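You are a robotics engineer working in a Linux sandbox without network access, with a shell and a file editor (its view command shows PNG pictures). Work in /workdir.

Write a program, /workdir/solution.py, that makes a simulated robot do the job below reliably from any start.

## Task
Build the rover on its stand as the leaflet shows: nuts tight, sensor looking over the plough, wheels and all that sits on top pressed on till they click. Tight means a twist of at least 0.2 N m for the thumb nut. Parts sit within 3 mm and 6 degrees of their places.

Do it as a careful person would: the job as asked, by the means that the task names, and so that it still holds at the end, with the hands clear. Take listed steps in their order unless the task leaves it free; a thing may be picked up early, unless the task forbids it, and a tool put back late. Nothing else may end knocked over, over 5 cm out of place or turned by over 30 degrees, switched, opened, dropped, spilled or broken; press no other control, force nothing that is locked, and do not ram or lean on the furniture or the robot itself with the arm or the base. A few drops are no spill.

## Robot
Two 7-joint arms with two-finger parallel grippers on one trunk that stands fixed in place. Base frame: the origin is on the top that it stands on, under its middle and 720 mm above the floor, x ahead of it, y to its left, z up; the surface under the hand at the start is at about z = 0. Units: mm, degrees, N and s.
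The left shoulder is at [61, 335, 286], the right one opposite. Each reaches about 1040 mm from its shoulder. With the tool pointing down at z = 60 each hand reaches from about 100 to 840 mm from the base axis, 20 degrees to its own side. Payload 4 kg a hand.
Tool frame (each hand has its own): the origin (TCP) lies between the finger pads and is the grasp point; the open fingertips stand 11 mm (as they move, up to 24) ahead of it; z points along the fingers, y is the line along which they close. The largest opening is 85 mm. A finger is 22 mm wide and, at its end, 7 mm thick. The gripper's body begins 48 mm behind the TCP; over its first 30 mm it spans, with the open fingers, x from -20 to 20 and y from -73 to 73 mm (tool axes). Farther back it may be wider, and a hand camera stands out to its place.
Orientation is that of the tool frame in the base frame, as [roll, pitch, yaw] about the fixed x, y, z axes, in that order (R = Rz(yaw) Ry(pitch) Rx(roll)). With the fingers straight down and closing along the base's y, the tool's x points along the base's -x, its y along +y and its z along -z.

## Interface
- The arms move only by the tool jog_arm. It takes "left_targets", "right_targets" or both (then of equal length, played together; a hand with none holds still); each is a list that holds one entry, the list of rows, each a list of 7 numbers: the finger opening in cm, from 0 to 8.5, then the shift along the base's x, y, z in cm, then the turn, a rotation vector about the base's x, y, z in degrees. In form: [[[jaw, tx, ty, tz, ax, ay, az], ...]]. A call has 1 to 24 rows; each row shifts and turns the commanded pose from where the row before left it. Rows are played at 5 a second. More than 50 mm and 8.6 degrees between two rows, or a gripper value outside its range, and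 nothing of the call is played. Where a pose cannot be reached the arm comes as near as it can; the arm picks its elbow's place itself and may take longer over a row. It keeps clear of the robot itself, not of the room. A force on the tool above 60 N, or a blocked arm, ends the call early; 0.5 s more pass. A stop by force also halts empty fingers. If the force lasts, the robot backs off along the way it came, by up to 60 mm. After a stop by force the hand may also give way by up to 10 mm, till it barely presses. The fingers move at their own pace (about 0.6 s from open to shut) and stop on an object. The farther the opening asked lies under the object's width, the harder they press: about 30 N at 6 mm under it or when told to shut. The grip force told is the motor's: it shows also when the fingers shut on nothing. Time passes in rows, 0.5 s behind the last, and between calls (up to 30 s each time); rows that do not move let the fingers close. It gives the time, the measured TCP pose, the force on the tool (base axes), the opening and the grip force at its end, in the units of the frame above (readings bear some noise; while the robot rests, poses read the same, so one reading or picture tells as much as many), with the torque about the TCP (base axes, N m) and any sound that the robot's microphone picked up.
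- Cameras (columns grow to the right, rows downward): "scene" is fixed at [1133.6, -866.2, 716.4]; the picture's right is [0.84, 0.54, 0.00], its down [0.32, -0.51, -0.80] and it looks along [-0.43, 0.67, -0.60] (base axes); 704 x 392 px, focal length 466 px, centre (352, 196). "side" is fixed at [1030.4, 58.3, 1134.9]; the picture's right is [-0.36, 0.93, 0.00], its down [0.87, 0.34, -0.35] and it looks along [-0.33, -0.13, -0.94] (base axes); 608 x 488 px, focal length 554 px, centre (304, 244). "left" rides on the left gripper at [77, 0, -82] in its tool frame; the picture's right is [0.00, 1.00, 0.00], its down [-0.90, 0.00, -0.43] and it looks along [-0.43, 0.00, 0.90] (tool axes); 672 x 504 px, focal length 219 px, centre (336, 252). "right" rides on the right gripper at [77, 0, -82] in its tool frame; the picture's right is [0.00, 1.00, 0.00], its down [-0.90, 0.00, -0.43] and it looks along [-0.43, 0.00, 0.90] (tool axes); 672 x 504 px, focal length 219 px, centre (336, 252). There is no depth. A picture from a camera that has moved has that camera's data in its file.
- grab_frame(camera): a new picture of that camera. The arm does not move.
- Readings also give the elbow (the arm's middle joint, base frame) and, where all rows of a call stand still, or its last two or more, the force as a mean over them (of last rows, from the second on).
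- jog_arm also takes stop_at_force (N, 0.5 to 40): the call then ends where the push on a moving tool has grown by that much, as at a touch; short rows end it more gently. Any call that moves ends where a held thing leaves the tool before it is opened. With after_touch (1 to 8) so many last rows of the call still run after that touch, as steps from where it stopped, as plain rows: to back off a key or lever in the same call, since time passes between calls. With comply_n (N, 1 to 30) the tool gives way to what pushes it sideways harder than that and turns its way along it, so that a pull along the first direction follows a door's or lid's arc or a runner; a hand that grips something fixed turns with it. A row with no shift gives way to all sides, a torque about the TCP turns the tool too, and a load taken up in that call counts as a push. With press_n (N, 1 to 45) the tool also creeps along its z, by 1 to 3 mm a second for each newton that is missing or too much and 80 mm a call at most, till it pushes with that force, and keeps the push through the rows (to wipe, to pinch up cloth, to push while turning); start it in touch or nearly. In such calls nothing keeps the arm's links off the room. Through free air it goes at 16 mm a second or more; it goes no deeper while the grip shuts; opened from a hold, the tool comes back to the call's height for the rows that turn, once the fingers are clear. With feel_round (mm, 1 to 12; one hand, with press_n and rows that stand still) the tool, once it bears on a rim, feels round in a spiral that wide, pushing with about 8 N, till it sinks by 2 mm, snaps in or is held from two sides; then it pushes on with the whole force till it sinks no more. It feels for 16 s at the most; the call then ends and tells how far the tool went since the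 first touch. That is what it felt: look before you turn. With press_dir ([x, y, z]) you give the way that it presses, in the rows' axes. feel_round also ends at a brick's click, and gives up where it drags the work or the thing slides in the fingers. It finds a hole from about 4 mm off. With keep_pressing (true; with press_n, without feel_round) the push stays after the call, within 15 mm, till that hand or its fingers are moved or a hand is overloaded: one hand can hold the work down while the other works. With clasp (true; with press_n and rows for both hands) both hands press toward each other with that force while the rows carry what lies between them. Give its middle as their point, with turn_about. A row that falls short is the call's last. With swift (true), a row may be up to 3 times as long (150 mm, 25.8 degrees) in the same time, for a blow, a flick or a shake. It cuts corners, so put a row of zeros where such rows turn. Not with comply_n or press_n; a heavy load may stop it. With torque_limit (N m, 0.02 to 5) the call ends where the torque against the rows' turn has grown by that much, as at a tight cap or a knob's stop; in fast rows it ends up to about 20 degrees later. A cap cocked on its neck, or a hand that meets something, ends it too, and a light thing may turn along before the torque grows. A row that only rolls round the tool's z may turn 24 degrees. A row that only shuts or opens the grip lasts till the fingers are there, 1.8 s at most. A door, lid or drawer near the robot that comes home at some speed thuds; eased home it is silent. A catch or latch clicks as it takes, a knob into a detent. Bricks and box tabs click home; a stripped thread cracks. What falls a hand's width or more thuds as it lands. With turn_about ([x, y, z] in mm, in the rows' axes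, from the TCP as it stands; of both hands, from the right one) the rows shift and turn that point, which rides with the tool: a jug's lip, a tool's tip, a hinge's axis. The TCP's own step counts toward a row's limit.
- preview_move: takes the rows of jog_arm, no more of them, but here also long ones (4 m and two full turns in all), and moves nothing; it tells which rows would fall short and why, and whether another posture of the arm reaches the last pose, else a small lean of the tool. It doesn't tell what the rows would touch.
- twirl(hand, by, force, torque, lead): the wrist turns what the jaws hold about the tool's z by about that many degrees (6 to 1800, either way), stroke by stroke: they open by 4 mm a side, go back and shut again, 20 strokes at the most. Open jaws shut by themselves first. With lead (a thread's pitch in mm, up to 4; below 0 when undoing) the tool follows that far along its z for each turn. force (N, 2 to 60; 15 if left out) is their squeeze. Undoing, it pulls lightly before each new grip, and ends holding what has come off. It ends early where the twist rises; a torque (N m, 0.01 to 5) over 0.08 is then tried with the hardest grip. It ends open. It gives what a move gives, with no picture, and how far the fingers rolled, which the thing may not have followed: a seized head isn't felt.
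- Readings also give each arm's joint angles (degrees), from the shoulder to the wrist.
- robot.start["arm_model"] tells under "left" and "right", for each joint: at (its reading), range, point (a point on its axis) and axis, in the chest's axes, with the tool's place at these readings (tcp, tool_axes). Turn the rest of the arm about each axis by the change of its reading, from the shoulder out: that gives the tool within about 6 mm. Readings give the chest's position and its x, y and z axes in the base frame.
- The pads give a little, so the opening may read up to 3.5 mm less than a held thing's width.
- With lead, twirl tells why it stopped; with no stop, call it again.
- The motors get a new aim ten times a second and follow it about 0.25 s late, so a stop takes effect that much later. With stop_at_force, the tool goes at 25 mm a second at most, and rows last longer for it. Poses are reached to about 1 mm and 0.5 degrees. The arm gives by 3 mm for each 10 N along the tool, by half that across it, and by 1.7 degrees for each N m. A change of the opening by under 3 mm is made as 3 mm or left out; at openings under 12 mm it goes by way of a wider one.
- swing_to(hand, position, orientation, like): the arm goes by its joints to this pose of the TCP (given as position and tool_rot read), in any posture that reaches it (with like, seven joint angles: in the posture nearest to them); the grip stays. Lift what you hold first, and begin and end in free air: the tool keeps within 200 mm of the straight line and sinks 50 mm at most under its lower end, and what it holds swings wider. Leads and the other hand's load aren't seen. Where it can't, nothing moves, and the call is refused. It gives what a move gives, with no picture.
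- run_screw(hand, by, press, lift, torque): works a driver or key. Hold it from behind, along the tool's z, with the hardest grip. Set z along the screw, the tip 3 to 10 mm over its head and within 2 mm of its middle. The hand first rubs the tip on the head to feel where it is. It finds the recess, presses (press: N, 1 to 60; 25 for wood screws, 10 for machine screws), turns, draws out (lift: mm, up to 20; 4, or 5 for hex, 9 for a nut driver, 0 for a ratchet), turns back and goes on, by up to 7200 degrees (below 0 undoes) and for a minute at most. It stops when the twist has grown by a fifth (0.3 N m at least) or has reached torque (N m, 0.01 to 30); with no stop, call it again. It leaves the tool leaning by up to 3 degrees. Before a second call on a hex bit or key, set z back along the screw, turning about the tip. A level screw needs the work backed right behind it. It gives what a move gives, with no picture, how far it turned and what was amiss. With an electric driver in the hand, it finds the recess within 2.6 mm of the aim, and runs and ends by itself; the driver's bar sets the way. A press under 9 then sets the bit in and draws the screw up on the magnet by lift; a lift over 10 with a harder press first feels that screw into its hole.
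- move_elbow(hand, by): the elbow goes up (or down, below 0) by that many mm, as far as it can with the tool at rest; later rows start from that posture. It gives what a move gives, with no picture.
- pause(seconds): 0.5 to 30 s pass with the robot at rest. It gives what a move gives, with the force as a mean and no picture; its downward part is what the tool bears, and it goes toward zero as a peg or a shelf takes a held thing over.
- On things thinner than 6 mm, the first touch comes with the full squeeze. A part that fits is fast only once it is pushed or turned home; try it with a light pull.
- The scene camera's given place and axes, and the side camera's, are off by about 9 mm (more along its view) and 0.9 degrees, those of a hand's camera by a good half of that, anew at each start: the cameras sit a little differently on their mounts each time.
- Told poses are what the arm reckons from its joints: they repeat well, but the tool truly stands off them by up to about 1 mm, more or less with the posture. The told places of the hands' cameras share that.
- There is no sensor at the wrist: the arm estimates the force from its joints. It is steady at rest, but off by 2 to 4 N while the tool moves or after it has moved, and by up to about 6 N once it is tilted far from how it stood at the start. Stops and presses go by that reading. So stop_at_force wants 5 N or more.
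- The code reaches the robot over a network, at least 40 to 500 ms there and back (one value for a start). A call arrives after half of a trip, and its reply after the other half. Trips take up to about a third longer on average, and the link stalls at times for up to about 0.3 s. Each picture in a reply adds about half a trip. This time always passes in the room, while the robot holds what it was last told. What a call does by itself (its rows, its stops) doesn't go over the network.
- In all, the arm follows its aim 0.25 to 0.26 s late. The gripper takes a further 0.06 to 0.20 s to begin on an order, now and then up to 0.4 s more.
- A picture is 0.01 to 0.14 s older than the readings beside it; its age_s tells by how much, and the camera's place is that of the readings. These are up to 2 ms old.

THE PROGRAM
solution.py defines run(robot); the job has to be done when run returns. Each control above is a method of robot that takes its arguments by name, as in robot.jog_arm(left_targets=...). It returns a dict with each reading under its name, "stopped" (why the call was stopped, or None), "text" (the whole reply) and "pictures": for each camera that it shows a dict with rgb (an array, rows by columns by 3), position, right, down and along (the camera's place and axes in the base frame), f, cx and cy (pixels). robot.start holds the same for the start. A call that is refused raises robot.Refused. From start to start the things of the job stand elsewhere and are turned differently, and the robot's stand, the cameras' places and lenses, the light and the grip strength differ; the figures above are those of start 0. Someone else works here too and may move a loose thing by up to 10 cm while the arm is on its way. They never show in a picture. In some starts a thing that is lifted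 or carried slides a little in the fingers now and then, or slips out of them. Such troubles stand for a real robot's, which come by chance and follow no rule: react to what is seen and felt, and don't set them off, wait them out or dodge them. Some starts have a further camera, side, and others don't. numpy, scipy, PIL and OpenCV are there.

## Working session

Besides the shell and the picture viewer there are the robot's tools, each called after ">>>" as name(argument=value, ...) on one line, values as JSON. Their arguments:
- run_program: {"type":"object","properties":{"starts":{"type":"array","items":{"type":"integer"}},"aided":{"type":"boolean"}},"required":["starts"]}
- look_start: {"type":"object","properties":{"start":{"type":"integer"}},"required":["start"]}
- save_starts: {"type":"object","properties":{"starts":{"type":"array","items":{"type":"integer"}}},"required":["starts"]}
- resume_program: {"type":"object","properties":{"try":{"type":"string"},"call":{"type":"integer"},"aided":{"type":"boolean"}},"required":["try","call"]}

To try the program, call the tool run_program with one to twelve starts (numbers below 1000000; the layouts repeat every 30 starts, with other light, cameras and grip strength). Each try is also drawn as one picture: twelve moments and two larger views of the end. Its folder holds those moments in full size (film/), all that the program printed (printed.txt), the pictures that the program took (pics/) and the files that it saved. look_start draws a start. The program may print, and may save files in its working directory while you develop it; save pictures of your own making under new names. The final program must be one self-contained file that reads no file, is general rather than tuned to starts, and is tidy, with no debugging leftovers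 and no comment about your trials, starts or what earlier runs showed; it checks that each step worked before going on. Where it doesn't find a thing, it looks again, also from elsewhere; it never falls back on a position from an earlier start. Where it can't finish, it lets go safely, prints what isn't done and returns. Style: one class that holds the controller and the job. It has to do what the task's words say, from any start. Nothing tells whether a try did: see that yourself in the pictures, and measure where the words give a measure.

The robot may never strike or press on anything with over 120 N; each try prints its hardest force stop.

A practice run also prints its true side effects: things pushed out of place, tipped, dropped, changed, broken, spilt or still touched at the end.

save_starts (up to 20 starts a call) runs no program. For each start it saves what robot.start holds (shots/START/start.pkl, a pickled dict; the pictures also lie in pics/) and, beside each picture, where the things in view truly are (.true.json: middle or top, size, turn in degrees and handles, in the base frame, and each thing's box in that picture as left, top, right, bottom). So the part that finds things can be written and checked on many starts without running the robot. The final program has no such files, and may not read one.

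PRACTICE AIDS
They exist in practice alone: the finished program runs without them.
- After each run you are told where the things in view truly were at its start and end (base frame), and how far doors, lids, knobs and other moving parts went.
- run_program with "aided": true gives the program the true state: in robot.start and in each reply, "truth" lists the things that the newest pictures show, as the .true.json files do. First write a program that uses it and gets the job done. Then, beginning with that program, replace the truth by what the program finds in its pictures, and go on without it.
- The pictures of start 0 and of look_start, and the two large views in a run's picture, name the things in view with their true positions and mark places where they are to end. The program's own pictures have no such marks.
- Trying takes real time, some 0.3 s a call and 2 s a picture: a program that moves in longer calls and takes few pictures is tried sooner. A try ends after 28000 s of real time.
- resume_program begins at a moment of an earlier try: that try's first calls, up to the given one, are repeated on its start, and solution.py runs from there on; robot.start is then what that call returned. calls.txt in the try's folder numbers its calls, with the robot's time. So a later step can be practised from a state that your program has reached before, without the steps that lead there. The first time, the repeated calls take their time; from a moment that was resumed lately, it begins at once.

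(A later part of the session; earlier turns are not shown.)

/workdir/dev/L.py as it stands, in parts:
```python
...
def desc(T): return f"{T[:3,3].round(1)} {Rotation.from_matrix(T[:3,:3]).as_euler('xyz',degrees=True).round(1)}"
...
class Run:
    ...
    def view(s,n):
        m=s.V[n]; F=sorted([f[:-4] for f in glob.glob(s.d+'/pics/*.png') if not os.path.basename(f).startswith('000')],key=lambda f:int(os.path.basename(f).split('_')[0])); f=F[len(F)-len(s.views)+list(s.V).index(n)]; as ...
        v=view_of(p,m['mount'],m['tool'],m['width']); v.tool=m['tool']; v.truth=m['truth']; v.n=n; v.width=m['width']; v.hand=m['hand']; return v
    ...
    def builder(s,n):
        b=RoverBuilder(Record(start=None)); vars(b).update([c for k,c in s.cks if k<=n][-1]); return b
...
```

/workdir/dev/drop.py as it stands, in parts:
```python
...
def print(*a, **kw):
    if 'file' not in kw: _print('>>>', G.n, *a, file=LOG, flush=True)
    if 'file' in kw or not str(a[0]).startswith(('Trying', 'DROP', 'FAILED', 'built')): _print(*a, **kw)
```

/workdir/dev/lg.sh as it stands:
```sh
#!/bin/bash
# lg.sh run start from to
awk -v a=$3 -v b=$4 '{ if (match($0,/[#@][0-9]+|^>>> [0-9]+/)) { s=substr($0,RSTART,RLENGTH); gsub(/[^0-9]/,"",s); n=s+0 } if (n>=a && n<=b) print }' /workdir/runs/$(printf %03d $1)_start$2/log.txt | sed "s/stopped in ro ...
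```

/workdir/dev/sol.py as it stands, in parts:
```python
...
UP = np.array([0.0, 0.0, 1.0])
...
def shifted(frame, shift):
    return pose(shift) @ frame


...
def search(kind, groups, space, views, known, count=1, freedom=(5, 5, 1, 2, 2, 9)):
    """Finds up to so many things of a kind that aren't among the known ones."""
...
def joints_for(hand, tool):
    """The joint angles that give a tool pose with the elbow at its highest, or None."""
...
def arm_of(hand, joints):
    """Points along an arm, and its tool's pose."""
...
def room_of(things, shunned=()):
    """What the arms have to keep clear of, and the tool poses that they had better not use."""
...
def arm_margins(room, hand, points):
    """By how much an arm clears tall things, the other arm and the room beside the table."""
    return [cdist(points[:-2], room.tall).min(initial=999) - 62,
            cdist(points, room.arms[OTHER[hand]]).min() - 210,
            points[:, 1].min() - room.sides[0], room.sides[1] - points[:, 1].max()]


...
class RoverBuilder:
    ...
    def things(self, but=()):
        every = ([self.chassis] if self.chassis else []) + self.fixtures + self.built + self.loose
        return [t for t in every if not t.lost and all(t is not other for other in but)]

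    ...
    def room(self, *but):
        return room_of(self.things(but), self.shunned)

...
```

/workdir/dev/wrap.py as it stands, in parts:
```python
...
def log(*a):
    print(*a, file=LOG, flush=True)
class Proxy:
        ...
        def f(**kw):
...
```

```bash
cd /workdir; bash dev/lg.sh 18 20 0 260 150 | head -90
```

```text
@24 t49.1 motor: motor from [ 696.8 -448.    16.4] to [ 653.5 -232.1   42.3] right cost 2 lean 0/0 w25 open 41/35 r0+0 SEAT
approach #27 motor 0.56 [0 -0.2 0|0 0 -0.3] truth[-0.5  0.9 -0.4]
ld #39 motor 0.58 [-0.1 0.6 0.3|0 0 -0.3] truth[-0.5  0.4 -1.4]
rover #39 0.58 [0 0.2 0.3|0.1 0.1 0]
ld #42 motor 0.64 [-1.1 0.2 0|0 -0.3 -0.1] truth[-0.3  1.  -0.4]
rover #42 0.57 [0.2 0 0.4|-0.1 0 0]
ld #47 motor 0.54 [0.3 0.1 0|0 0.2 0] truth[-0.3  1.5 -0.4]
rover #47 0.55 [0.2 0.5 0.4|0 0 0.1]
is_seated #51 motor 0.55 [0.5 0 0.2|-0.8 0 0.3] truth[-0.3  1.5 -0.6]
@51 t119.0 motor: motor from [604.1  67.9  16.2] to [ 653.4 -169.1   42.3] right cost 2 lean 0/0 w25 open 41/35 r0+0 SEAT
approach #54 motor 0.67 [0.1 0.1 0|0 0 0.1] truth[ 0.   0.8 -0.2]
ld #66 motor 0.68 [-0.7 -0.5 -0.1|0 -0.1 -0.1] truth[-0.5 -0.4  0.6]
rover #66 0.60 [0.2 0.6 -0.3|-0.1 0 0.2]
ld #69 motor 0.65 [0.3 0 0|0 -0.2 0] truth[-0.1  0.  -0.3]
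rover #69 0.58 [0.2 0.7 -0.3|-0.1 -0.1 0.2]
ld #74 motor 0.48 [-0.5 0.3 -0.1|0 -0.2 0.1] truth[ 0.2 -0.9 -0.4]
rover #74 0.57 [0 0.7 -0.2|-0.2 -0.1 0.2]
is_seated #78 motor 0.56 [0.5 0 0.3|0.3 0 -0.3] truth[-0.1 -0.1 -0.2]
@78 t169.4 motor: motor from [549.6  42.6  16.2] to [ 529.4 -169.3   42.3] right cost 3 lean 0/0 w25 open 41/35 r0+0 SEAT
approach #81 motor 0.66 [0.2 0.4 0|0 0 -0.5] truth[-0.5  0.8  0.8]
ld #93 motor 0.68 [-1.8 -0.6 -0.1|0 0.1 0] truth[-0.6 -0.9 -0.3]
rover #93 0.58 [0.5 0.9 0.2|-0.1 -0.1 0.2]
ld #96 motor 0.67 [0.4 0.5 -0.1|0 -0.3 0.1] truth[-0.7 -1.2  0.2]
rover #96 0.56 [0.3 1.0 -0.1|0 0 0.1]
#100 t203.5 {stop: 6} off [0.6 0.9 17.3|-0.2 -0.1 0.1] F [-0.7, 0.9, 1.9] w 24.5  force
#101 t213.8 {press_n: 12, feel_round: 3} off [0.2 0.3 -0.9|1.4 0.2 0.2] F [-2.3, -0.3, 1.6] w 24.5  it sank and bears  
ld #102 motor 0.52 [-0.8 -0.1 0|0 0.7 -0.1] truth[-0.7 -1.   0.3]
rover #102 0.55 [0.5 0 0|-0.1 0 0.4]
is_seated #106 motor 0.59 [-0.1 0.3 0.2|0.1 0 0.5] truth[-0.6  0.4 -0.2]
@106 t219.4 motor: motor from [ 753.3 -468.1   16.5] to [ 529.5 -232.3   42.3] right cost 7 lean 15/0 w25 open 41/35 r0+0 SEAT
approach #109 motor 0.65 [0.3 -0.2 0|0 0 -0.7] truth[-0.2  0.9 -0.5]
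>>> 120 DROP motor f0.91 z119
>>> 122 Trying again: the motor slipped out of the fingers.
review #132 R0 v4 13s: wheel 0.61 [ 609 -423   33] r0+0 err1 wheel 0.57 [ 683 -367   33] r0+0 err2 motor? 0.52 [ 455 -304   13] r0+0 err2
review #141 R1 v4 7s: motor 0.58 [ 455 -304   13] r0+0 err1
@141 t323.5 motor: motor from [ 451.3 -313.7   12.6] to [ 529.5 -232.3   42.3] right cost 5 lean 0/0 w25 open 41/35 r0+0 SEAT
approach #144 motor 0.63 [0.4 -0.1 0|0 0 -0.1] truth[-1.1  1.2  0.4]
ld #156 motor 0.60 [0.2 -0.7 0|0 0.3 -0.1] truth[-0.5 -0.2  0.2]
rover #156 0.55 [0.6 -0.3 0.1|-0.1 -0.1 0.4]
ld #159 motor 0.53 [0 0.3 -0.2|0 0 0.4] truth[-0.6 -0.4  0.5]
rover #159 0.54 [0.5 0.3 -0.1|0 0 0.4]
#163 t380.9 {stop: 6} off [1.1 0 0.1|-0.1 0 0.4] F [-0.9, 1.0, 2.6] w 24.5  force
ld #164 motor 0.56 [0.1 0.6 0|0 -0.1 0.5] truth[-0.   0.6  0.5]
rover #164 0.52 [0.4 0.1 0.1|0 -0.1 0.4]
is_seated #168 motor 0.59 [-0.1 -0.2 0.2|0.8 0.1 -0.5] truth[-0.4  1.2 -0.6]
@168 t386.5 clamp: clamp from [ 449.6 -141.8   -0.6] to [ 529.4 -200.8   45. ] right cost 3 lean 0/0 w34 open 50/50 r0+0 SEAT
approach #171 clamp 0.61 [0.5 0.6 0|-0.1 0 0] truth[-0.1  0.2  0.7]
>>> 181 DROP clamp f0.23 z67
>>> 183 Trying again: the clamp slipped out of the fingers.
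review #193 R2 v4 10s: clamp 0.61 [ 455 -137   17] r2+0 err1
@193 t443.8 clamp: clamp from [ 623.6 -645.     0.2] to [ 529.4 -200.8   45. ] right cost 4 lean 0/0 w34 open 50/50 r0+0 SEAT
approach #196 clamp 0.65 [-0.7 -0.3 0|0 0 -0.1] truth[ 0.1  1.3 -0.1]
ld #207 clamp 0.45 [-0.9 0.3 0.7|0.1 2.0 -0.1] truth[-0.7  1.3 -0.6]
rover #207 0.54 [0.5 0 0.1|0 0 0.5]
ld #210 clamp 0.50 [0.7 -0.2 0.1|0 -1.5 -0.3] truth[-0.6  0.7 -0.1]
rover #210 0.54 [0.4 -0.3 -0.1|-0.1 0.1 0.4]
#214 t497.0 {stop: 6} off [0.8 -0.8 0.1|-0.1 0 0.1] F [-1.4, 0.7, 1.7] w 34.1  force
ld #215 clamp 0.52 [0.1 0.1 0|0 -0.4 -0.2] truth[-0.4  1.4 -0.1]
rover #215 0.51 [0.3 -0.2 0.1|-0.1 0.1 0.5]
is_seated #219 clamp 0.70 [0.2 -0.6 -1.0|-0.6 0.3 0] truth[-0.3  2.2  1.2]
@219 t502.8 clamp: clamp from [ 448.8 -130.4   17.1] to [495.9 -36.6  10.9] right cost 23 lean 0/50 w18 open 34/26 r0+40 TABLE
approach #222 clamp 0.63 [-0.4 -0.3 0|0 0 0.1] truth[ 0.4  1.2 -0.1]
ld #234 clamp 0.48 [-0.6 0.7 -0.2|0.3 -0.5 0.3] truth[ 0.2 -0.2 -1.9]
#238 t544.1 {stop: 5} off [0.4 -0.1 1.5|-0.1 -0.4 0] F [-0.6, -1.0, 2.4] w 17.7  force
review #250 R3 v4 12s: clamp 0.64 [494 -34   9] r0+0 err1
@250 t577.2 clamp: clamp from [493.8 -34.1   0. ] to [ 653.4 -200.6   45. ] right cost 4 lean 0/0 w34 open 50/50 r0+0 SEAT
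approach #253 clamp 0.64 [-0.4 0.5 0|0 0 -0.3] truth[-0.5  0.6  0. ]
```

```bash
cd /workdir; cat > dev/t17.py <<'E'
import glob,re,sys
import numpy as np
kind=sys.argv[1]
for d in sorted(glob.glob('/workdir/runs/0*')):
    if int(d.split('/')[-1][:3])<int(sys.argv[2]): continue
    try: L=open(d+'/log.txt').read().split('\n')
    except: continue
    cur=None; ys=[]
    for l in L:
        if l.startswith('@') and f'{kind}: {kind}' in l and 'SEAT' in l: ys.append(float(re.search(r'to \[\s*(\S+)\s+(\S+)',l)[2]))
    if not ys: continue
    mid=(max(ys)+min(ys))/2; o=d.split('/')[-1]
    for l in L:
        if l.startswith('@'):
            cur=None
            if f'{kind}: {kind}' in l and 'SEAT' in l:
                y=float(re.search(r'to \[\s*(\S+)\s+(\S+)',l)[2]); cur=np.sign(y-mid); o+=f"\n   {l.split()[0]} {'L' if ' left ' in l else 'R'}{'+' if cur>0 else '-'} {re.search(r'lean (\S+)',l)[1]}:"
        elif cur and ' off [' in l and '|' in l:
            v=[float(x) for x in re.search(r'off \[([^|]*)\|',l)[1].split()]
            o+=f" {'f' if 'feel' in l else 't'}({v[0]:.1f},{v[1]*cur:.1f},{v[2]:.0f})"
    print(o.replace('\n  ',' |'))
E
python dev/t17.py motor 15
```

```text
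015_start10 | @24 R- 0/0: t(0.2,-1.0,18) f(-0.7,1.7,13) t(0.4,-0.1,17) f(1.7,-1.0,-0) | @63 R- 0/0: t(1.5,-0.7,18) f(0.3,-0.6,1) | @91 L+ 0/0: t(-0.2,0.1,17) f(-0.8,1.7,-0) | @120 R+ 30/0:
015_start11 | @24 R- 0/0: t(0.0,0.0,17) f(-1.7,1.2,-1) | @52 R- 0/0: t(-0.5,0.4,17) f(-1.6,0.6,-0) | @80 L+ 0/0: t(0.5,0.2,18) f(0.4,0.8,0) | @108 R+ 32/12: t(-0.8,-1.0,19) f(-0.9,0.7,1)
015_start12 | @24 R- 0/0: | @51 R- 0/0: t(0.2,-0.0,0) | @78 L+ 12/12: | @126 R+ 0/0: t(0.4,0.4,14) f(0.7,-1.2,0)
015_start13 | @24 R- 0/0: t(0.5,0.0,2) f(-0.4,0.7,1) | @52 R- 0/0: t(0.9,-0.7,16) f(0.1,1.8,-2) | @80 L+ 12/12: | @108 R+ 30/0:
015_start14 | @24 L+ 0/0: t(-0.9,-0.3,17) f(-0.5,1.4,0) | @53 R- 0/0: t(2.4,0.2,17) f(1.9,3.4,-1) | @82 L+ 15/0: t(-1.2,-1.8,1) | @110 L- 19/12: t(0.6,0.5,17) f(-0.6,1.5,-0)
015_start15 | @24 L+ 0/0: t(-0.4,-0.5,18) f(-0.8,-0.1,1) | @53 R- 15/0: t(1.1,0.1,18) f(-0.5,1.0,0) | @82 R+ 19/12: | @109 R- 30/0: t(1.2,-0.4,18) f(-0.9,1.1,1)
015_start26 | @24 L+ 0/0: t(-0.7,-0.3,16) f(0.4,3.8,-1) | @53 R- 15/0: t(1.4,-1.0,18) f(-0.7,-0.4,1) | @82 R- 19/12: t(0.3,-0.0,18) f(-0.2,2.6,1) | @110 R+ 19/12:
015_start27 | @25 R+ 0/0: t(1.2,0.6,1) | @52 L+ 0/0: t(1.0,-0.9,47) | @76 R+ 0/0: t(0.8,1.1,17) f(0.7,1.8,0) | @106 R- 15/0: t(1.9,-1.0,18) f(-0.7,-1.5,1) | @134 R- 15/0: t(0.4,-0.9,1)
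018_start16 | @24 R- 0/0: t(-0.2,0.0,17) f(-0.9,2.3,11) t(-0.7,-0.6,17) f(2.4,2.7,9) t(-0.5,1.2,18) f(-1.6,2.5,-0) | @74 L+ 0/0: t(0.7,0.9,17) f(0.7,1.3,1) t(1.0,0.4,17) f(-3.5,1.7,8) t(-0.4,0.6,16) f(1.1,2.1,-1) | @127 R- 0/0: t(0.1,-0.9,17) f(-0.5,1.1,12) t(0.1,-1.2,17) f(-0.9,1.2,12) t(-1.0,-1.2,18) f(-1.3,1.0,12) t(-89.3,158.5,-30) | @182 R+ 0/0: | @209 L- 0/0:
018_start17 | @24 R- 0/0: | @50 R- 0/0: t(-0.0,-0.8,14) f(-1.0,-2.3,-0) | @78 L+ 0/0: t(-1.2,0.2,18) f(-0.9,3.3,13) f(-0.7,0.5,-0) | @119 R- 12/12: t(0.4,2.7,23) f(-0.4,4.5,9) t(-0.6,-0.5,23) f(-0.1,3.9,8) t(-0.2,2.8,9) f(-1.1,-0.6,-0) | @172 R+ 19/12: t(0.4,-1.9,19) f(0.5,-0.4,8) t(0.1,-0.1,15) f(-0.2,-2.3,2)
018_start18 | @24 R- 0/0: | @49 R- 0/0: | @76 L+ 0/0: t(-0.1,0.2,-0) | @104 R- 15/0: | @132 R+ 15/0: t(0.9,1.2,15) f(0.2,-0.6,2)
018_start19 | @24 R+ 0/0: | @51 R- 0/0: t(0.1,-0.6,18) f(-0.5,3.2,12) f(0.6,0.3,0) | @91 L+ 0/0: | @125 R- 0/0: | @151 R+ 0/0: t(1.1,1.2,1)
018_start20 | @24 R- 0/0: | @51 R+ 0/0: | @78 R+ 0/0: t(0.6,0.9,17) f(0.2,0.3,-1) | @106 R- 15/0: | @141 R- 0/0: t(1.1,-0.0,0)
018_start21 | @24 R- 0/0: | @51 R- 0/0: t(1.5,-0.5,18) f(-0.2,1.4,6) t(-0.0,0.2,2) f(1.2,0.4,1) | @91 L+ 0/0: t(-0.3,-1.8,1) | @119 L+ 19/12: t(-0.5,-0.3,1)
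018_start22 | @24 R- 0/0: t(0.1,-0.5,17) f(-0.6,2.1,12) t(0.0,-0.7,17) f(-1.4,2.0,-1) | @64 L+ 0/0: t(1.0,-0.3,18) f(1.4,0.5,-0) | @93 R- 15/0: t(1.0,-0.6,19) f(0.8,2.2,14) t(0.7,-0.6,1) f(1.1,0.3,1) | @131 R+ 28/24: t(-0.5,1.2,19) f(-0.3,1.3,3) t(-0.3,1.1,3) f(-0.5,1.0,1)
```

```bash
cd /workdir; bash dev/lg.sh 18 17 514 600 130 | head -70
```

```text
is_seated #514 wheel 0.52 [-0.2 -0.1 -0.2|0.1 0.2 -0.6] truth[-0.9  1.4 -0. ]
@514 t1504.8 wheel: wheel from [679.2 -16.1  32.3] to [579.9 -75.8  42.3] right cost 8 lean 15/0 w57.6 open 74/74 r0+0 SEAT
approach #517 wheel 0.60 [0.7 -1.8 0|-0.1 0 0.5] truth[-0.8  0.3  0.7]
ld #529 wheel 0.47 [-0.2 0.5 -0.2|0 0.3 0.2] truth[-0.5  1.2  0.2]
rover #529 0.55 [0.1 -0.1 -0.3|0 0 0.8]
ld #532 wheel 0.43 [-0.3 0.1 -0.7|0 0.3 0] truth[-0.9  1.9  0.8]
rover #532 0.48 [-0.1 -0.1 -0.2|0 0 0.8]
push #537 [0.4 -1.2 0.4|0.2 -0.3 0.4] [2.9, 4.3, -1.0]  
push #538 [0.4 -1.4 0.4|0.1 -0.3 0.4] [3.3, 7.3, -0.4]  
push #539 [0.4 -1.4 0.4|0.2 -0.3 0.3] [4.0, 10.1, -1.0]  
push #540 [0.4 -1.4 0.4|-0.1 -0.2 0.4] [3.4, 13.9, -0.9]  
push #541 [0.4 -1.4 0.4|0.1 -0.3 0.3] [5.4, 17.3, -1.1]  
push #542 [0.4 -1.5 0.4|0.3 -0.3 0.4] [5.4, 19.7, -0.7]  
push #543 [0.4 -1.5 0.4|0 -0.3 0.3] [5.2, 21.8, 0]  
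push #544 [0.4 -1.4 0.4|0.2 -0.3 0.4] [5.6, 24.3, -0.4]  
push #545 [0.4 -1.4 0.4|0.1 -0.2 0.3] [4.1, 28.6, -1.7]  
push #546 [0.4 -1.5 0.4|0.2 -0.2 0.4] [3.7, 30.9, 0]  
push #547 [0.4 -1.5 0.4|0 -0.2 0.3] [4.4, 33.9, -1.8]  
push #548 [0.4 -1.4 0.4|0 -0.2 0.4] [2.0, 2.3, -1.6]  
ld #549 wheel 0.43 [0.5 -0.4 0.1|0 -0.6 0.1] truth[-0.7  1.2  0.6]
rover #549 0.55 [0 -0.5 0.2|0 0 1.0]
ld #552 wheel 0.45 [-0.5 0.3 -0.4|0 0.4 0.1] truth[-0.7  1.   0.9]
rover #552 0.52 [-0.1 -0.5 0|0 0.1 0.8]
ld #555 wheel 0.47 [0.6 -0.2 0.2|0 -0.3 0] truth[-0.5  0.6 -0.2]
rover #555 0.52 [-0.3 -0.4 0.1|0 0 0.9]
#560 t1577.2 {press_n: 12, feel_round: 3} off [-1.8 -2.1 1.2|0.7 -0.1 1.1] F [3.0, 1.1, -1.3] w 57.3  it sank and bears  
push #561 [-0.4 -0.7 1.0|0.9 -0.1 0.3] [3.1, 3.6, -1.3]  
push #562 [-0.4 -0.7 1.0|1.0 -0.1 0.4] [3.5, 6.3, -1.7]  
push #563 [-0.4 -0.8 1.0|0.7 0 0.2] [3.2, 11.6, -3.2]  
push #564 [-0.4 -0.8 1.0|0.9 -0.1 0.3] [3.1, 14.1, -2.1]  
push #565 [-0.4 -0.8 1.1|1.0 -0.1 0.3] [3.5, 16.9, -2.7]  
push #566 [-0.4 -0.9 1.1|1.2 -0.1 0.3] [4.3, 21.0, -2.1]  
push #567 [-0.4 -0.9 1.1|1.2 -0.2 0.4] [3.4, 23.0, -2.1]  
push #568 [-0.4 -0.9 1.1|0.9 -0.4 0.3] [4.2, 25.2, -2.5]  
push #569 [-0.4 -0.9 1.2|1.0 -0.3 0.3] [1.5, 27.0, -1.1]  
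push #570 [-0.4 -0.9 1.2|1.1 -0.2 0.3] [4.7, 31.0, -2.3]  
push #571 [-0.5 -1.0 1.3|1.0 0 0.3] [3.9, 33.1, -0.3]  
push #572 [-0.4 -0.8 1.2|0.7 0 0.3] [2.4, 2.0, -1.2]  
ld #573 wheel 0.43 [0.1 -0.1 0.1|0 -0.1 0] truth[-0.1  1.3  0.5]
rover #573 0.55 [-0.3 -0.4 0.8|0.1 0 0.9]
ld #576 wheel 0.47 [-0.4 0.2 -0.1|0 0.1 0] truth[-1.   0.9 -0.1]
rover #576 0.52 [-0.1 -0.2 -0.1|0 0 0.7]
ld #579 wheel 0.46 [0.2 0 -0.1|0 0 0] truth[-0.7  1.8  0.9]
rover #579 0.53 [-0.2 -0.3 -0.2|0 0 0.8]
#584 t1622.9 {press_n: 12, feel_round: 3} off [-0.9 -1.9 -0.1|0.3 -4.8 1.1] F [-5.2, 6.8, 6.9] w 57.3 None  
push #585 [0.3 -0.8 0.2|0.4 -4.2 0.3] [-3.1, 10.5, 3.8]  
push #586 [0.2 -0.8 0.2|0.6 -4.5 0.4] [1.7, 13.4, 1.9]  
push #587 [0.2 -0.9 0.3|0.7 -4.9 0.4] [3.5, 16.7, -0.3]  
push #588 [0.2 -0.9 0.3|0.6 -4.9 0.4] [1.4, 18.3, 2.0]  
push #589 [0.2 -0.9 0.4|0.5 -4.8 0.4] [3.2, 21.6, -0.5]  
push #590 [0.2 -0.9 0.5|0.7 -4.7 0.4] [3.4, 25.6, -2.1]  
push #591 [0.1 -0.9 0.5|0.5 -4.6 0.4] [3.6, 28.4, 0.2]  
push #592 [0.1 -0.9 0.4|0.4 -4.8 0.4] [3.4, 30.2, 0.5]  
push #593 [0 -0.9 0.5|0.6 -4.9 0.4] [2.5, 33.5, 1.8]  
push #594 [0.4 -0.8 0|0.1 -4.0 0.3] [-5.2, 5.9, 2.7]  
ld #595 wheel 0.42 [-0.1 -0.2 0|0 -0.2 0] truth[-0.9  1.3 -0.1]
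rover #595 0.55 [-0.1 -0.4 0.3|0 0 1.0]
>>> 597 Trying again: the wheel doesnt go into its seat.
>>> 599 DROP wheel f-0.17 z51
```

```bash
cd /workdir; bash dev/lg.sh 18 17 834 980 170 | grep -v rover | head -50; echo; bash dev/lg.sh 18 17 1180 1345 200 | grep -v rover | head -70
```

```text
@834 t2188.8 controller: controller from [591.3  41.5  35.7] to [600.   50.2   0. ] left cost 26 lean 47/45 w46 open 71/62 r0+0 TABLE
approach #838 controller 0.35 [-3.0 -4.8 0|0 0.1 0.9] truth[1.  1.5 0.3]
>>> 846 Trying again: the fingers missed the controller.
review #857 R8 v4 5s: controller 0.48 [599  47  36] r1+0 err0
@857 t2250.1 controller: controller from [590.5  38.1  36.1] to [600.   50.2   0. ] left cost 26 lean 47/45 w46 open 71/62 r0+0 TABLE
approach #861 controller 0.38 [-0.8 0 0|0 0.1 -1.4] truth[ 0.6  0.2 -0.1]
>>> 866 Trying again: the fingers missed the controller.
review #876 R9 v4 6s: controller 0.45 [600  47  36] r1+0 err0
@876 t2310.4 controller: controller from [591.   38.   36.3] to [600.   50.2   0. ] left cost 34 lean 47/45 w46 open 71/62 r0+0 TABLE
approach #880 controller 0.47 [-1.0 -1.6 -0.1|0 0.2 0.4] truth[ 1.3  1.8 -0.2]
>>> 888 Trying again: the fingers missed the controller.
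review #899 R10 v4 6s: controller 0.47 [600  46  36] r1+0 err0
@899 t2374.8 controller: controller from [591.8  37.2  36.1] to [600.   50.2   0. ] left cost 35 lean 47/45 w46 open 71/62 r0+0 TABLE
approach #903 controller 0.38 [-0.9 -0.1 0|0 0.1 -1.4] truth[ 0.5  0.1 -0.1]
>>> 911 Trying again: the fingers missed the controller.
review #921 R11 v4 6s: controller 0.46 [601  46  36] r1+0 err1
@921 t2440.4 controller: controller from [592.6  36.6  36.1] to [600.   50.2   0. ] left cost 35 lean 47/51 w46 open 84/62 r0+0 TABLE
approach #925 controller 0.27 [-0.6 0 0|0 -0.1 -0.8] truth[ 0.5 -0.6 -0.1]
>>> 933 Trying again: the fingers missed the controller.
review #943 R12 v4 6s: controller 0.46 [602  45  36] r1+0 err0
@943 t2505.8 controller: controller from [593.7  36.1  36.2] to [600.   50.2   0. ] left cost 43 lean 47/45 w46 open 71/62 r0+0 TABLE
approach #947 controller 0.49 [-1.1 -1.4 -0.1|0 0.2 1.1] truth[ 0.9  1.4 -0.1]
>>> 955 Trying again: the fingers missed the controller.
review #966 R13 v4 6s: controller 0.47 [603  44  36] r1+0 err0
@966 t2572.3 controller: controller from [594.5  35.2  36.2] to [600.   50.2   0. ] left cost 44 lean 47/45 w46 open 71/62 r0+0 TABLE
approach #970 controller 0.39 [-0.6 0.3 0|0 0.1 -1.2] truth[ 0.8 -0.5 -0.2]
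>>> 978 Trying again: the fingers missed the controller.
>>> 979 FAILED the controller couldnt be mounted
@979 t2615.3 plough: plough from [605.4 352.8   1.7] to [420.  326.1   3.5] left cost 34 lean 0/34 w4 open 20/20 r0+0 TABLE

>>> 1181 DROP mast f0.89 z104
>>> 1183 Trying again: the mast slipped out of the fingers.
#1188 t3134.6 swing_to {} off [538.0, -46.8, 140.0] F [1.9, -0.6, 1.0] w 85.1 None HEARD pop 
review #1195 R17 v4 16s: mast 0.60 [614 -36  18] r0+17
@1195 t3152.3 mast: mast from [647.2 -91.   42.1] to [438.6 247.7  -6.6] left cost 32 lean 41/49 w13.6 open 22/30 r0+74 TABLE
approach #1199 mast 0.74 [-1.0 0.7 0|0 0 -0.3] 
ld #1211 mast 0.52 [0.1 0.1 0.2|0 2.2 -0.1] 
#1215 t3229.9 {stop: 5} off [0.2 0.2 0.2|0 -0.1 0] F [-1.4, 4.7, 1.8] w 13.4  force
review #1227 R18 v4 5s: mast 0.72 [401 314   6] r0+2
@1227 t3260.7 mast: mast from [425.2 249.7  11.1] to [386.6 210.5  10.6] left cost 40 lean 2/0 w13.6 open 30/30 r0+0 TABLE
approach #1230 mast 0.67 [0.2 0 0|0 0 -0.3] 
ld #1241 mast 0.65 [-0.6 0 0.1|0 1.4 0.1] 
#1244 t3297.8 {stop: 5} off [0.3 -0.6 0.1|-0.1 -0.3 0.3] F [-0.5, 2.1, 1.0] w 13.4  force
@1246 t3301.5 mast: mast from [386.6 210.5  10.6] to [ 543.7 -149.6   27. ] left cost 36 lean 61/33 w13.6 open 30/30 r1+94 SEAT
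approach #1250 mast 0.68 [0.5 0.6 0|0 0 0.1] 
ld #1262 mast 0.46 [-2.6 -0.1 -0.1|0 0 0] 
ld #1265 mast 0.62 [0.3 -0.2 0|0 0.2 0] 
#1269 t3355.1 {stop: 6} off [0 -0.8 5.7|-0.1 0.6 0.1] F [-1.0, -0.7, 2.5] w 13.4  force
!!ARM 1270 hardest press of base, trunk or arm so far: 66 N
#1270 t3367.3 {press_n: 12, feel_round: 3} off [2.8 -4.2 5.2|-1.6 -1.5 1.1] F [0.8, -1.0, -0.4] w 14.1  the arm was blocke  
push #1271 [2.6 -3.9 5.1|-1.8 -1.5 1.3] [-0.9, 0.3, 0.9]  
push #1272 [2.6 -3.9 5.1|-1.9 -1.5 1.3] [-2.2, 1.2, 2.1]  
push #1273 [2.9 -3.9 5.0|-1.7 -1.6 1.2] [-4.1, 4.1, 5.2]  
push #1274 [3.3 -3.9 4.4|-1.4 -1.5 1.0] [-2.9, 2.9, 4.5]  
push #1275 [3.6 -3.8 4.4|-1.8 -1.5 1.5] [-5.2, 3.7, 1.9]  
push #1276 [4.1 -4.1 4.6|-1.8 -1.6 1.4] [-4.1, 8.0, 1.8]  
push #1277 [4.1 -4.3 5.0|-2.2 -1.7 1.3] [-2.7, 7.1, -0.6]  
push #1278 [4.2 -4.2 5.1|-1.8 -1.8 0.8] [-2.2, 5.4, 2.5]  
push #1279 [4.1 -4.2 5.2|-2.1 -1.8 1.1] [-1.4, 4.4, -1.2]  
push #1280 [4.1 -4.1 5.2|-2.1 -1.8 1.3] [-2.5, -0.1, -0.3]  the arm was blocked (hand on something outside); the commanded pose is now the measured one 
push #1281 [4.0 -4.1 5.2|-1.8 -1.8 1.3] [-1.3, 0.9, 2.9]  
push #1282 [3.9 -3.9 4.9|-1.9 -1.7 0.9] [0.2, -0.3, 6.6]  
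push #1283 [3.7 -3.9 4.7|-1.6 -1.7 1.2] [-1.9, 0.6, 6.7]  
push #1284 [3.7 -3.9 4.7|-1.8 -1.7 1.5] [-2.6, 2.1, 5.5]  
push #1285 [3.6 -4.0 4.2|-1.7 -1.6 1.5] [-1.3, 4.0, 5.4]  
push #1286 [3.6 -4.1 4.2|-1.6 -1.7 1.1] [-1.4, 5.0, 8.0]  
push #1287 [16.0 -10.8 29.5|-3.8 -2.7 1.7] [-1.7, 0.4, -0.2]  
ld #1288 mast 0.25 [-0.5 -1.1 0|0 -0.1 0] 
ld #1291 mast 0.28 [-0.6 -0.4 0|-0.1 -0.1 0.1] 
ld #1294 mast 0.33 [0.1 0 0|0 0.2 0] 
#1298 t3402.4 {stop: 6} off [0 -2.3 16.1|0.1 0.3 0.6] F [-1.7, 0.1, 1.8] w 14.1  force
#1299 t3414.6 {press_n: 12, feel_round: 3} off [-3.1 -8.7 -0.2|0 -0.1 0.2] F [-1.4, -0.9, 1.1] w 14.1  it sank and bears   
push #1300 [-3.2 -7.2 -0.6|0 -0.3 -0.2] [-2.9, 0.7, 5.6]  
push #1301 [-3.2 -7.3 -0.7|-0.1 -0.3 -0.2] [-3.3, 0.9, 8.0]  
push #1302 [-3.0 -7.4 -0.7|-0.1 -0.4 -0.1] [-4.6, 2.3, 11.0]  
push #1303 [-2.8 -7.5 -0.7|-0.2 -0.5 -0.4] [-4.0, 2.0, 14.8]  
push #1304 [-2.7 -7.5 -0.7|-0.1 -0.5 -0.6] [-4.6, 2.1, 15.1]  
push #1305 [-2.7 -7.5 -0.8|-0.2 -0.5 -0.2] [-3.8, 2.3, 19.3]  
push #1306 [-2.7 -7.4 -0.9|-0.2 -0.5 -0.5] [-3.5, 2.3, 22.9]  
push #1307 [-2.5 -7.4 -0.9|-0.2 -0.6 0] [-4.3, 4.9, 22.1]  
push #1308 [-7.3 -7.2 -4.6|0.1 0.8 -0.2] [-5.6, 3.2, 25.0]  
push #1309 [-6.6 -7.5 -4.8|0 0.5 -0.3] [-7.8, 3.5, 29.0]  
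push #1310 [-4.8 -8.2 -6.8|-0.2 0.2 -0.6] [-7.3, 2.3, 29.5]  
push #1311 [-2.5 -7.8 -10.0|0.1 -1.7 -0.7] [-9.1, 0.9, 27.4]  
push #1312 [-2.7 -8.0 -12.1|-0.2 -0.5 -0.3] [-7.1, -0.6, 27.5]  
push #1313 [-2.6 -7.9 -13.0|-0.1 -0.4 -0.3] [-5.4, -3.0, 29.0]  
push #1314 [-2.4 -7.9 -13.0|-0.1 -0.6 -0.3] [-5.6, -1.7, 32.1]  
push #1315 [-2.7 -7.8 -13.2|0.1 -0.3 -0.2] [-4.6, -1.8, 35.1]  
push #1316 [-3.0 -7.5 -13.2|0.2 -0.3 -0.1] [-1.7, -0.7, 1.2]  
ld #1317 mast 0.31 [0 1.1 0|0.1 0 -0.1] 
ld #1320 mast 0.32 [0.4 0.1 0|0 0.1 0] 
ld #1323 mast 0.31 [2.4 -0.1 0.1|0 0.1 0] 
#1328 t3455.7 {press_n: 12, feel_round: 3} off [5.3 -2.2 -9.5|-0.3 -1.7 1.3] F [-1.4, 0.3, 2.2] w 13.4  it sank and bears   
push #1329 [5.3 -1.1 -10.0|-0.3 -1.8 0.6] [-2.4, 1.1, 4.5]  
push #1330 [5.4 -1.1 -10.0|-0.3 -2.0 0.8] [-3.9, 2.4, 8.7]  
push #1331 [5.3 -1.0 -10.0|-0.3 -1.8 1.0] [-4.4, 3.1, 11.2]  
push #1332 [5.4 -1.1 -10.0|-0.3 -1.9 0.7] [-3.6, 3.1, 14.4]  
push #1333 [5.2 -1.2 -10.2|-0.6 -1.7 0.4] [-3.5, 1.9, 16.4]  
push #1334 [5.4 -1.1 -10.2|-0.4 -1.9 0.7] [-5.0, 3.4, 20.5]  
push #1335 [5.4 -1.2 -10.3|-0.5 -2.0 0.6] [-5.1, 3.0, 22.5]  
```

```bash
cd /workdir; cat > dev/t18.py <<'E'
from L import *
for name,n0,n in (('018_start17',1246,1265),('018_start21',971,None),('018_start20',None,None)):
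    R=Run(name)
    if n is None: print([ (f['n'],f['by']) for f in R.fits if f['kind']=='mast'][::2]); continue
    b=R.builder(n0); v=R.view(n); room=room_of(b.things([t for t in b.loose if t.kind=='mast']))
    lf=[t for t in b.fixtures if t.kind=='leaflet'][0]; print('leaflet',desc(lf.pose),lf.match)
    T=shifted(v.tool,-18*UP); j=joints_for(v.hand,T); print(v.hand,desc(T),j); P=arm_of(v.hand,j)[0]
    print(arm_margins(room,v.hand,P)); d=cdist(P,room.tall); print(d.min(1).round()); print(P[[9,19,29]])
    print([ (t['name'],t['centre'],t.get('size')) for t in v.truth if 'leaf' in t['name']])
E
python dev/t18.py; ls runs/018_start17 runs/018_start17/film; grep -n "" runs/018_start17/calls.txt | sed -n '1270p' | cut -c1-300; bash dev/lg.sh 18 21 971 1020 200 | grep -v rover | head -30
```

```text
leaflet [ 431.8 -146.2    0. ] [ 0.  -0.   0.3] 0.5629482595546945
left [ 518.8 -148.8   82.1] [179.8  41.8 179.6] [62.18 51.76  0.   86.2  65.58 40.3  66.4 ]
[np.float64(-7.944994159642171), np.float64(63.467103500924054), np.float64(660.9643122041937), np.float64(209.46596992271242)]
[311. 284. 260. 242. 229. 225. 228. 238. 255. 278. 255. 232. 206. 181. 157. 133. 110.  90.  68.  54.  58.  65.  71.  78.  84.  90.  98. 113. 133. 157.]
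[[ 214.27   37.7   546.25]
 [ 312.51 -148.44  312.82]
 [ 518.8  -148.8    82.1 ]]
[]
[(806, 'approach'), (845, 'measure_load'), (864, 'approach'), (876, 'measure_load'), (913, 'approach'), (936, 'measure_load'), (966, 'measure_load'), (975, 'approach'), (995, 'measure_load'), (998, 'measure_load')]
[(780, 'approach'), (796, 'measure_load'), (799, 'measure_load'), (817, 'measure_load'), (820, 'measure_load'), (823, 'measure_load'), (837, 'measure_load'), (840, 'measure_load'), (843, 'measure_load'), (860, 'measure_load'), (898, 'approach'), (927, 'measure_load'), (937, 'approach'), (950, 'measure_load'), (953, 'measure_load'), (970, 'is_seated')]
runs/018_start17:
calls.txt
film
film.png
log.pkl
log.txt
pics
printed.txt
solution.py

runs/018_start17/film:
00_0s.png
01_84s.png
02_155s.png
03_296s.png
04_463s.png
05_821s.png
06_1237s.png
07_1583s.png
08_1957s.png
09_2535s.png
10_3119s.png
11_3723s.png
1270:1270 3367.3 s jog_arm
@971 t2125.2 mast: mast from [639.7  37.1  10.6] to [ 494.2 -149.5   27. ] left cost 35 lean 61/33 w13.6 open 30/30 r1+94 SEAT
approach #975 mast 0.69 [-1.5 -2.6 0|0 0 -0.7] 
REFUSED swing_to {hand: left, position: [477.63521752723904, -149.51708050990877, 220.0], orientation: [179.99999666368336, 33.00000774134863, -179.98945470009292], like: [62.553377886667576, 37.85421
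ld #995 mast 0.50 [-4.5 -0.3 -0.1|0.1 0.2 -0.1] 
ld #998 mast 0.54 [0.2 0.1 0|0 0.4 0] 
#1002 t2170.5 {stop: 6} off [-1.1 -1.7 15.9|-0.4 0.1 -0.1] F [2.7, -0.6, 4.3] w 13.6  force
#1003 t2184.9 {press_n: 12, feel_round: 3} off [-4.7 -2.9 8.7|0.5 -2.0 1.7] F [3.9, 0.8, 2.6] w 13.9  it sank and bears   
push #1004 [-4.3 -1.3 8.3|0.5 -2.2 1.6] [2.3, 2.0, 6.8]  
push #1005 [-4.3 -1.2 8.3|0.5 -2.3 1.7] [0.7, 2.3, 9.6]  
push #1006 [-4.1 -1.2 7.9|0.5 -2.2 1.9] [-1.1, 3.9, 13.5]  
push #1007 [-3.4 -1.2 7.2|0.4 -2.2 1.5] [-0.9, 3.4, 16.1]  
push #1008 [-3.4 -1.2 7.1|0.3 -2.1 1.4] [1.1, 3.3, 18.7]  
push #1009 [-2.9 -1.1 6.7|0.2 -2.3 1.6] [0.6, 2.2, 20.0]  
push #1010 [-3.2 -1.0 6.5|0.6 -2.0 1.4] [1.5, 2.0, 21.9]  
push #1011 [-3.1 -1.0 6.1|0.5 -2.2 1.8] [2.3, 2.2, 23.2]  
push #1012 [-3.0 -1.2 4.3|0.3 -2.3 1.8] [2.2, 3.4, 25.0]  
push #1013 [-3.5 -1.2 1.3|0.5 -2.1 1.7] [3.3, 2.5, 25.8]  
push #1014 [-3.9 -1.0 -0.2|0.6 -2.1 1.5] [2.7, 2.3, 27.8]  
push #1015 [-3.7 -1.3 -1.2|0.5 -2.2 1.5] [2.0, 3.4, 29.9]  
push #1016 [-3.8 -1.3 -2.1|0.2 -2.1 1.3] [3.8, 3.0, 31.1]  
push #1017 [-4.0 -0.9 -2.9|0.5 -2.1 1.7] [2.8, 3.1, 32.8]  
push #1018 [-7.0 -0.9 -12.8|0.6 -1.1 1.4] [0.7, -0.8, 2.3]  force
>>> 1018 Trying again: the mast slipped out of the fingers.
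>>> 1019 FAILED the mast couldnt be mounted
```

```bash
cd /workdir; bash dev/lg.sh 18 20 777 830 160 | grep -v rover | head -22; grep -h -B3 "slipped" runs/015_*/log.txt | cut -c1-160 | grep -v "^--" | head -40
```

```text
approach #780 mast 0.61 [0.3 -0.1 0|0 0.1 0] 
>>> 790 DROP mast f-0.18 z60
ld #796 mast 07 [0 0.7 0|0.2 0.1 0.1] 
ld #799 mast 09 [-1.4 0.8 0|-0.1 -0.2 0.1] 
#802 t2082.0 {stop: 6} off [0.1 -0.7 11.9|-0.4 0 0.1] F [-1.6, -2.4, 0.2] w 4.0  force
#803 t2088.4 {press_n: 12, feel_round: 3} off [-0.5 0.9 -38.4|4.5 -0.4 0.1] F [-1.4, -1.4, 2.0] w 4.0  it sank and bears   
push #804 [-0.1 -0.1 -37.6|4.5 -0.4 0.2] [-1.9, -1.0, 3.5]  
push #805 [-0.1 0 -37.6|4.6 -0.4 0.2] [-2.9, 0.2, 7.3]  
push #806 [0.2 -0.1 -37.6|4.6 -0.5 0.2] [-4.2, 1.6, 12.6]  
push #807 [-0.3 -0.6 -37.7|4.3 -0.1 -0.2] [-1.2, -1.5, 11.2]  
push #808 [0 -0.1 -37.8|4.7 -0.3 0.2] [-1.9, 0.8, 14.2]  
push #809 [0 -0.3 -37.8|4.5 -0.4 0.3] [-1.3, 0.6, 17.8]  
push #810 [0.2 -0.5 -37.8|4.4 -0.5 -0.1] [-2.2, 1.8, 20.4]  
push #811 [0 -0.5 -37.8|4.4 -0.3 -0.1] [-1.9, 0.3, 23.7]  
push #812 [0 -0.4 -37.8|4.5 -0.4 0.3] [0, -0.4, 24.9]  
push #813 [0 -0.4 -37.8|4.5 -0.4 0.3] [-1.2, 1.3, 28.6]  
push #814 [0 -0.4 -37.8|4.5 -0.3 -0.1] [-0.4, 0.4, 30.5]  
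push #815 [0.2 -0.6 -37.8|4.4 -0.4 -0.1] [-1.0, -0.7, 33.6]  
push #816 [-0.2 -0.3 -37.6|4.5 -0.2 -0.1] [-0.5, -1.4, 0.3]  
ld #817 mast 0.19 [1.6 0.2 0|0.1 0 0] 
ld #820 mast 0.49 [1.2 -0.8 0|0 0.2 -0.1] 
ld #823 mast 05 [-2.0 -0.2 0|-0.2 -0.3 0] 
@230 t414.5 nut: nut from [580.3 282.8   0.1] to [420.  109.9   0. ] left cost 3 lean 12/12 w28 open 44/44 TABLE
     approach #233 nut 0.65 [-0.3 -0.3 -0.0|0.0 0.0 -0.0] truth[1.  0.6 0.5]
   #244 t443.7 swing_to {} off [132.9 122.3 90.5|-0.5 0.7 23.8] F [-2.1, -6.8, -1.4] w 0.0 stopped (left hand): the held thing left the too  
>>> 244 Trying again: the nut slipped out of the fingers.
@246 t589.8 nut: nut from [ 657.  -468.6    0.5] to [ 703.8 -149.9   63. ] right cost 0 lean 0/0 w28 open 44/44 SEAT
     approach #249 nut 0.68 [-0.8 0.3 -0.0|0.0 0.0 -0.1] truth[-0.2 -0.8  0.1]
   #260 t619.9 swing_to {} off [3.6 -119.6 47.4|0.3 0.2 0.0] F [-0.9, 3.7, 1.0] w 0.0 stopped (right hand): the held thing left the to HEARD thud 
>>> 260 Trying again: the nut slipped out of the fingers.
@161 t362.8 clamp: clamp from [ 452.9 -455.3   -0.3] to [ 528.9 -199.8   45. ] right cost 4 lean 0/0 w34 open 50/50 SEAT
     approach #164 clamp 0.69 [1.3 -0.1 0.0|0.2 0.0 -0.1] truth[-0.2 -0.6  0.4]
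   #173 t386.4 jog_arm {} off [-74.2 -255.4 -19.5|0.1 -0.3 4.6] F [-1.6, -0.7, 1.1] w 0.0 stopped in row 1 (right hand): the held thing le  
>>> 173 Trying again: the clamp slipped out of the fingers.
```

```bash
cd /workdir; cat > dev/t19.py <<'E'
import glob,re,sys
for d in sorted(glob.glob('/workdir/runs/0*')):
    try: L=open(d+'/log.txt').read().split('\n')
    except: continue
    for i,l in enumerate(L):
        m=re.search(r'w([\d.]+) open (\d+)/',l)
        if l.startswith('@') and m and round(float(m[2])-float(m[1])) not in (16,10,6,8):
            nxt=[x for x in L[i+1:i+8] if x.startswith(('>>>','@')) or 'measure_load' in x][:1]
            print(d[-12:],re.sub(r'from.*\] ','',l)[:90],'=>',nxt[0].strip()[:70] if nxt else '')
E
python dev/t19.py
```

```text
/015_start10 @174 t349.6 clamp: clamp right cost 40 lean 45/45 w34 open 79/50 TABLE => measure_load #190 clamp 0.43 [5.1 0.4 0.0|0.2 -0.2 -0.1] truth[-0.3  2
/015_start10 @421 t1149.3 battery: battery right cost 24 lean 24/24 w44 open 82/60 TABLE => measure_load #437 battery 0.31 [-4.2 0.1 -0.0|-0.3 2.0 0.6] truth[ 0.1
/015_start14 @396 t1007.5 deck: deck right cost 22 lean 24/24 w55 open 80/61 SEAT => measure_load #411 deck 0.27 [1.5 0.0 0.0|-0.2 2.1 0.4] truth[-0.6 -1. 
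/015_start14 @424 t1056.2 controller: controller left cost 22 lean 24/24 w46 open 71/62 SEAT => measure_load #440 controller 0.21 [-2.6 -1.0 0.0|-0.3 -0.5 0.3] truth[
/015_start26 @164 t284.6 clamp: clamp right cost 30 lean 35/35 w34 open 79/50 TABLE => >>> 178 Trying again: swing_to was refused: it found no way there; not
/015_start27 @207 t445.8 clamp: clamp left cost 26 lean 24/24 w34 open 79/50 TABLE => measure_load #223 clamp 0.43 [-1.3 -0.4 -0.0|-0.1 -1.2 -0.0] truth[0.6
/017_start13 @474 t1209.5 battery: battery right cost 30 lean 24/24 w44 open 69/50 r0+0 SEAT => measure_load #490 battery 0.61 [0.1 -1.0 0.5|-0.5 1.2 1.1] truth[-0.4 
/018_start17 @834 t2188.8 controller: controller left cost 26 lean 47/45 w46 open 71/62 r0+0 TABLE => >>> 846 Trying again: the fingers missed the controller.
/018_start17 @857 t2250.1 controller: controller left cost 26 lean 47/45 w46 open 71/62 r0+0 TABLE => >>> 866 Trying again: the fingers missed the controller.
/018_start17 @876 t2310.4 controller: controller left cost 34 lean 47/45 w46 open 71/62 r0+0 TABLE => >>> 888 Trying again: the fingers missed the controller.
/018_start17 @899 t2374.8 controller: controller left cost 35 lean 47/45 w46 open 71/62 r0+0 TABLE => >>> 911 Trying again: the fingers missed the controller.
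/018_start17 @921 t2440.4 controller: controller left cost 35 lean 47/51 w46 open 84/62 r0+0 TABLE => >>> 933 Trying again: the fingers missed the controller.
/018_start17 @943 t2505.8 controller: controller left cost 43 lean 47/45 w46 open 71/62 r0+0 TABLE => >>> 955 Trying again: the fingers missed the controller.
/018_start17 @966 t2572.3 controller: controller left cost 44 lean 47/45 w46 open 71/62 r0+0 TABLE => >>> 978 Trying again: the fingers missed the controller.
/018_start18 @187 t390.5 clamp: clamp right cost 37 lean 33/33 w34 open 70/44 r0+0 SEAT => >>> 200 DROP clamp f-0.02 z64
/018_start20 @550 t1511.7 battery: battery right cost 34 lean 24/24 w44 open 82/50 r0+0 SEAT => >>> 563 DROP battery f-0.11 z71
/018_start21 @219 t415.8 clamp: clamp left cost 34 lean 33/62 w34 open 70/50 r1+0 TABLE => measure_load #243 clamp 0.44 [1.1 -1.0 -0.0|0.6 0.6 1.1] truth[-1.4 -0
/018_start22 @197 t385.9 clamp: clamp left cost 41 lean 33/33 w34 open 70/44 r0+0 SEAT => measure_load #213 clamp 0.62 [-3.4 -0.1 -0.9|0.1 -1.1 -0.1] truth[-0.9
```

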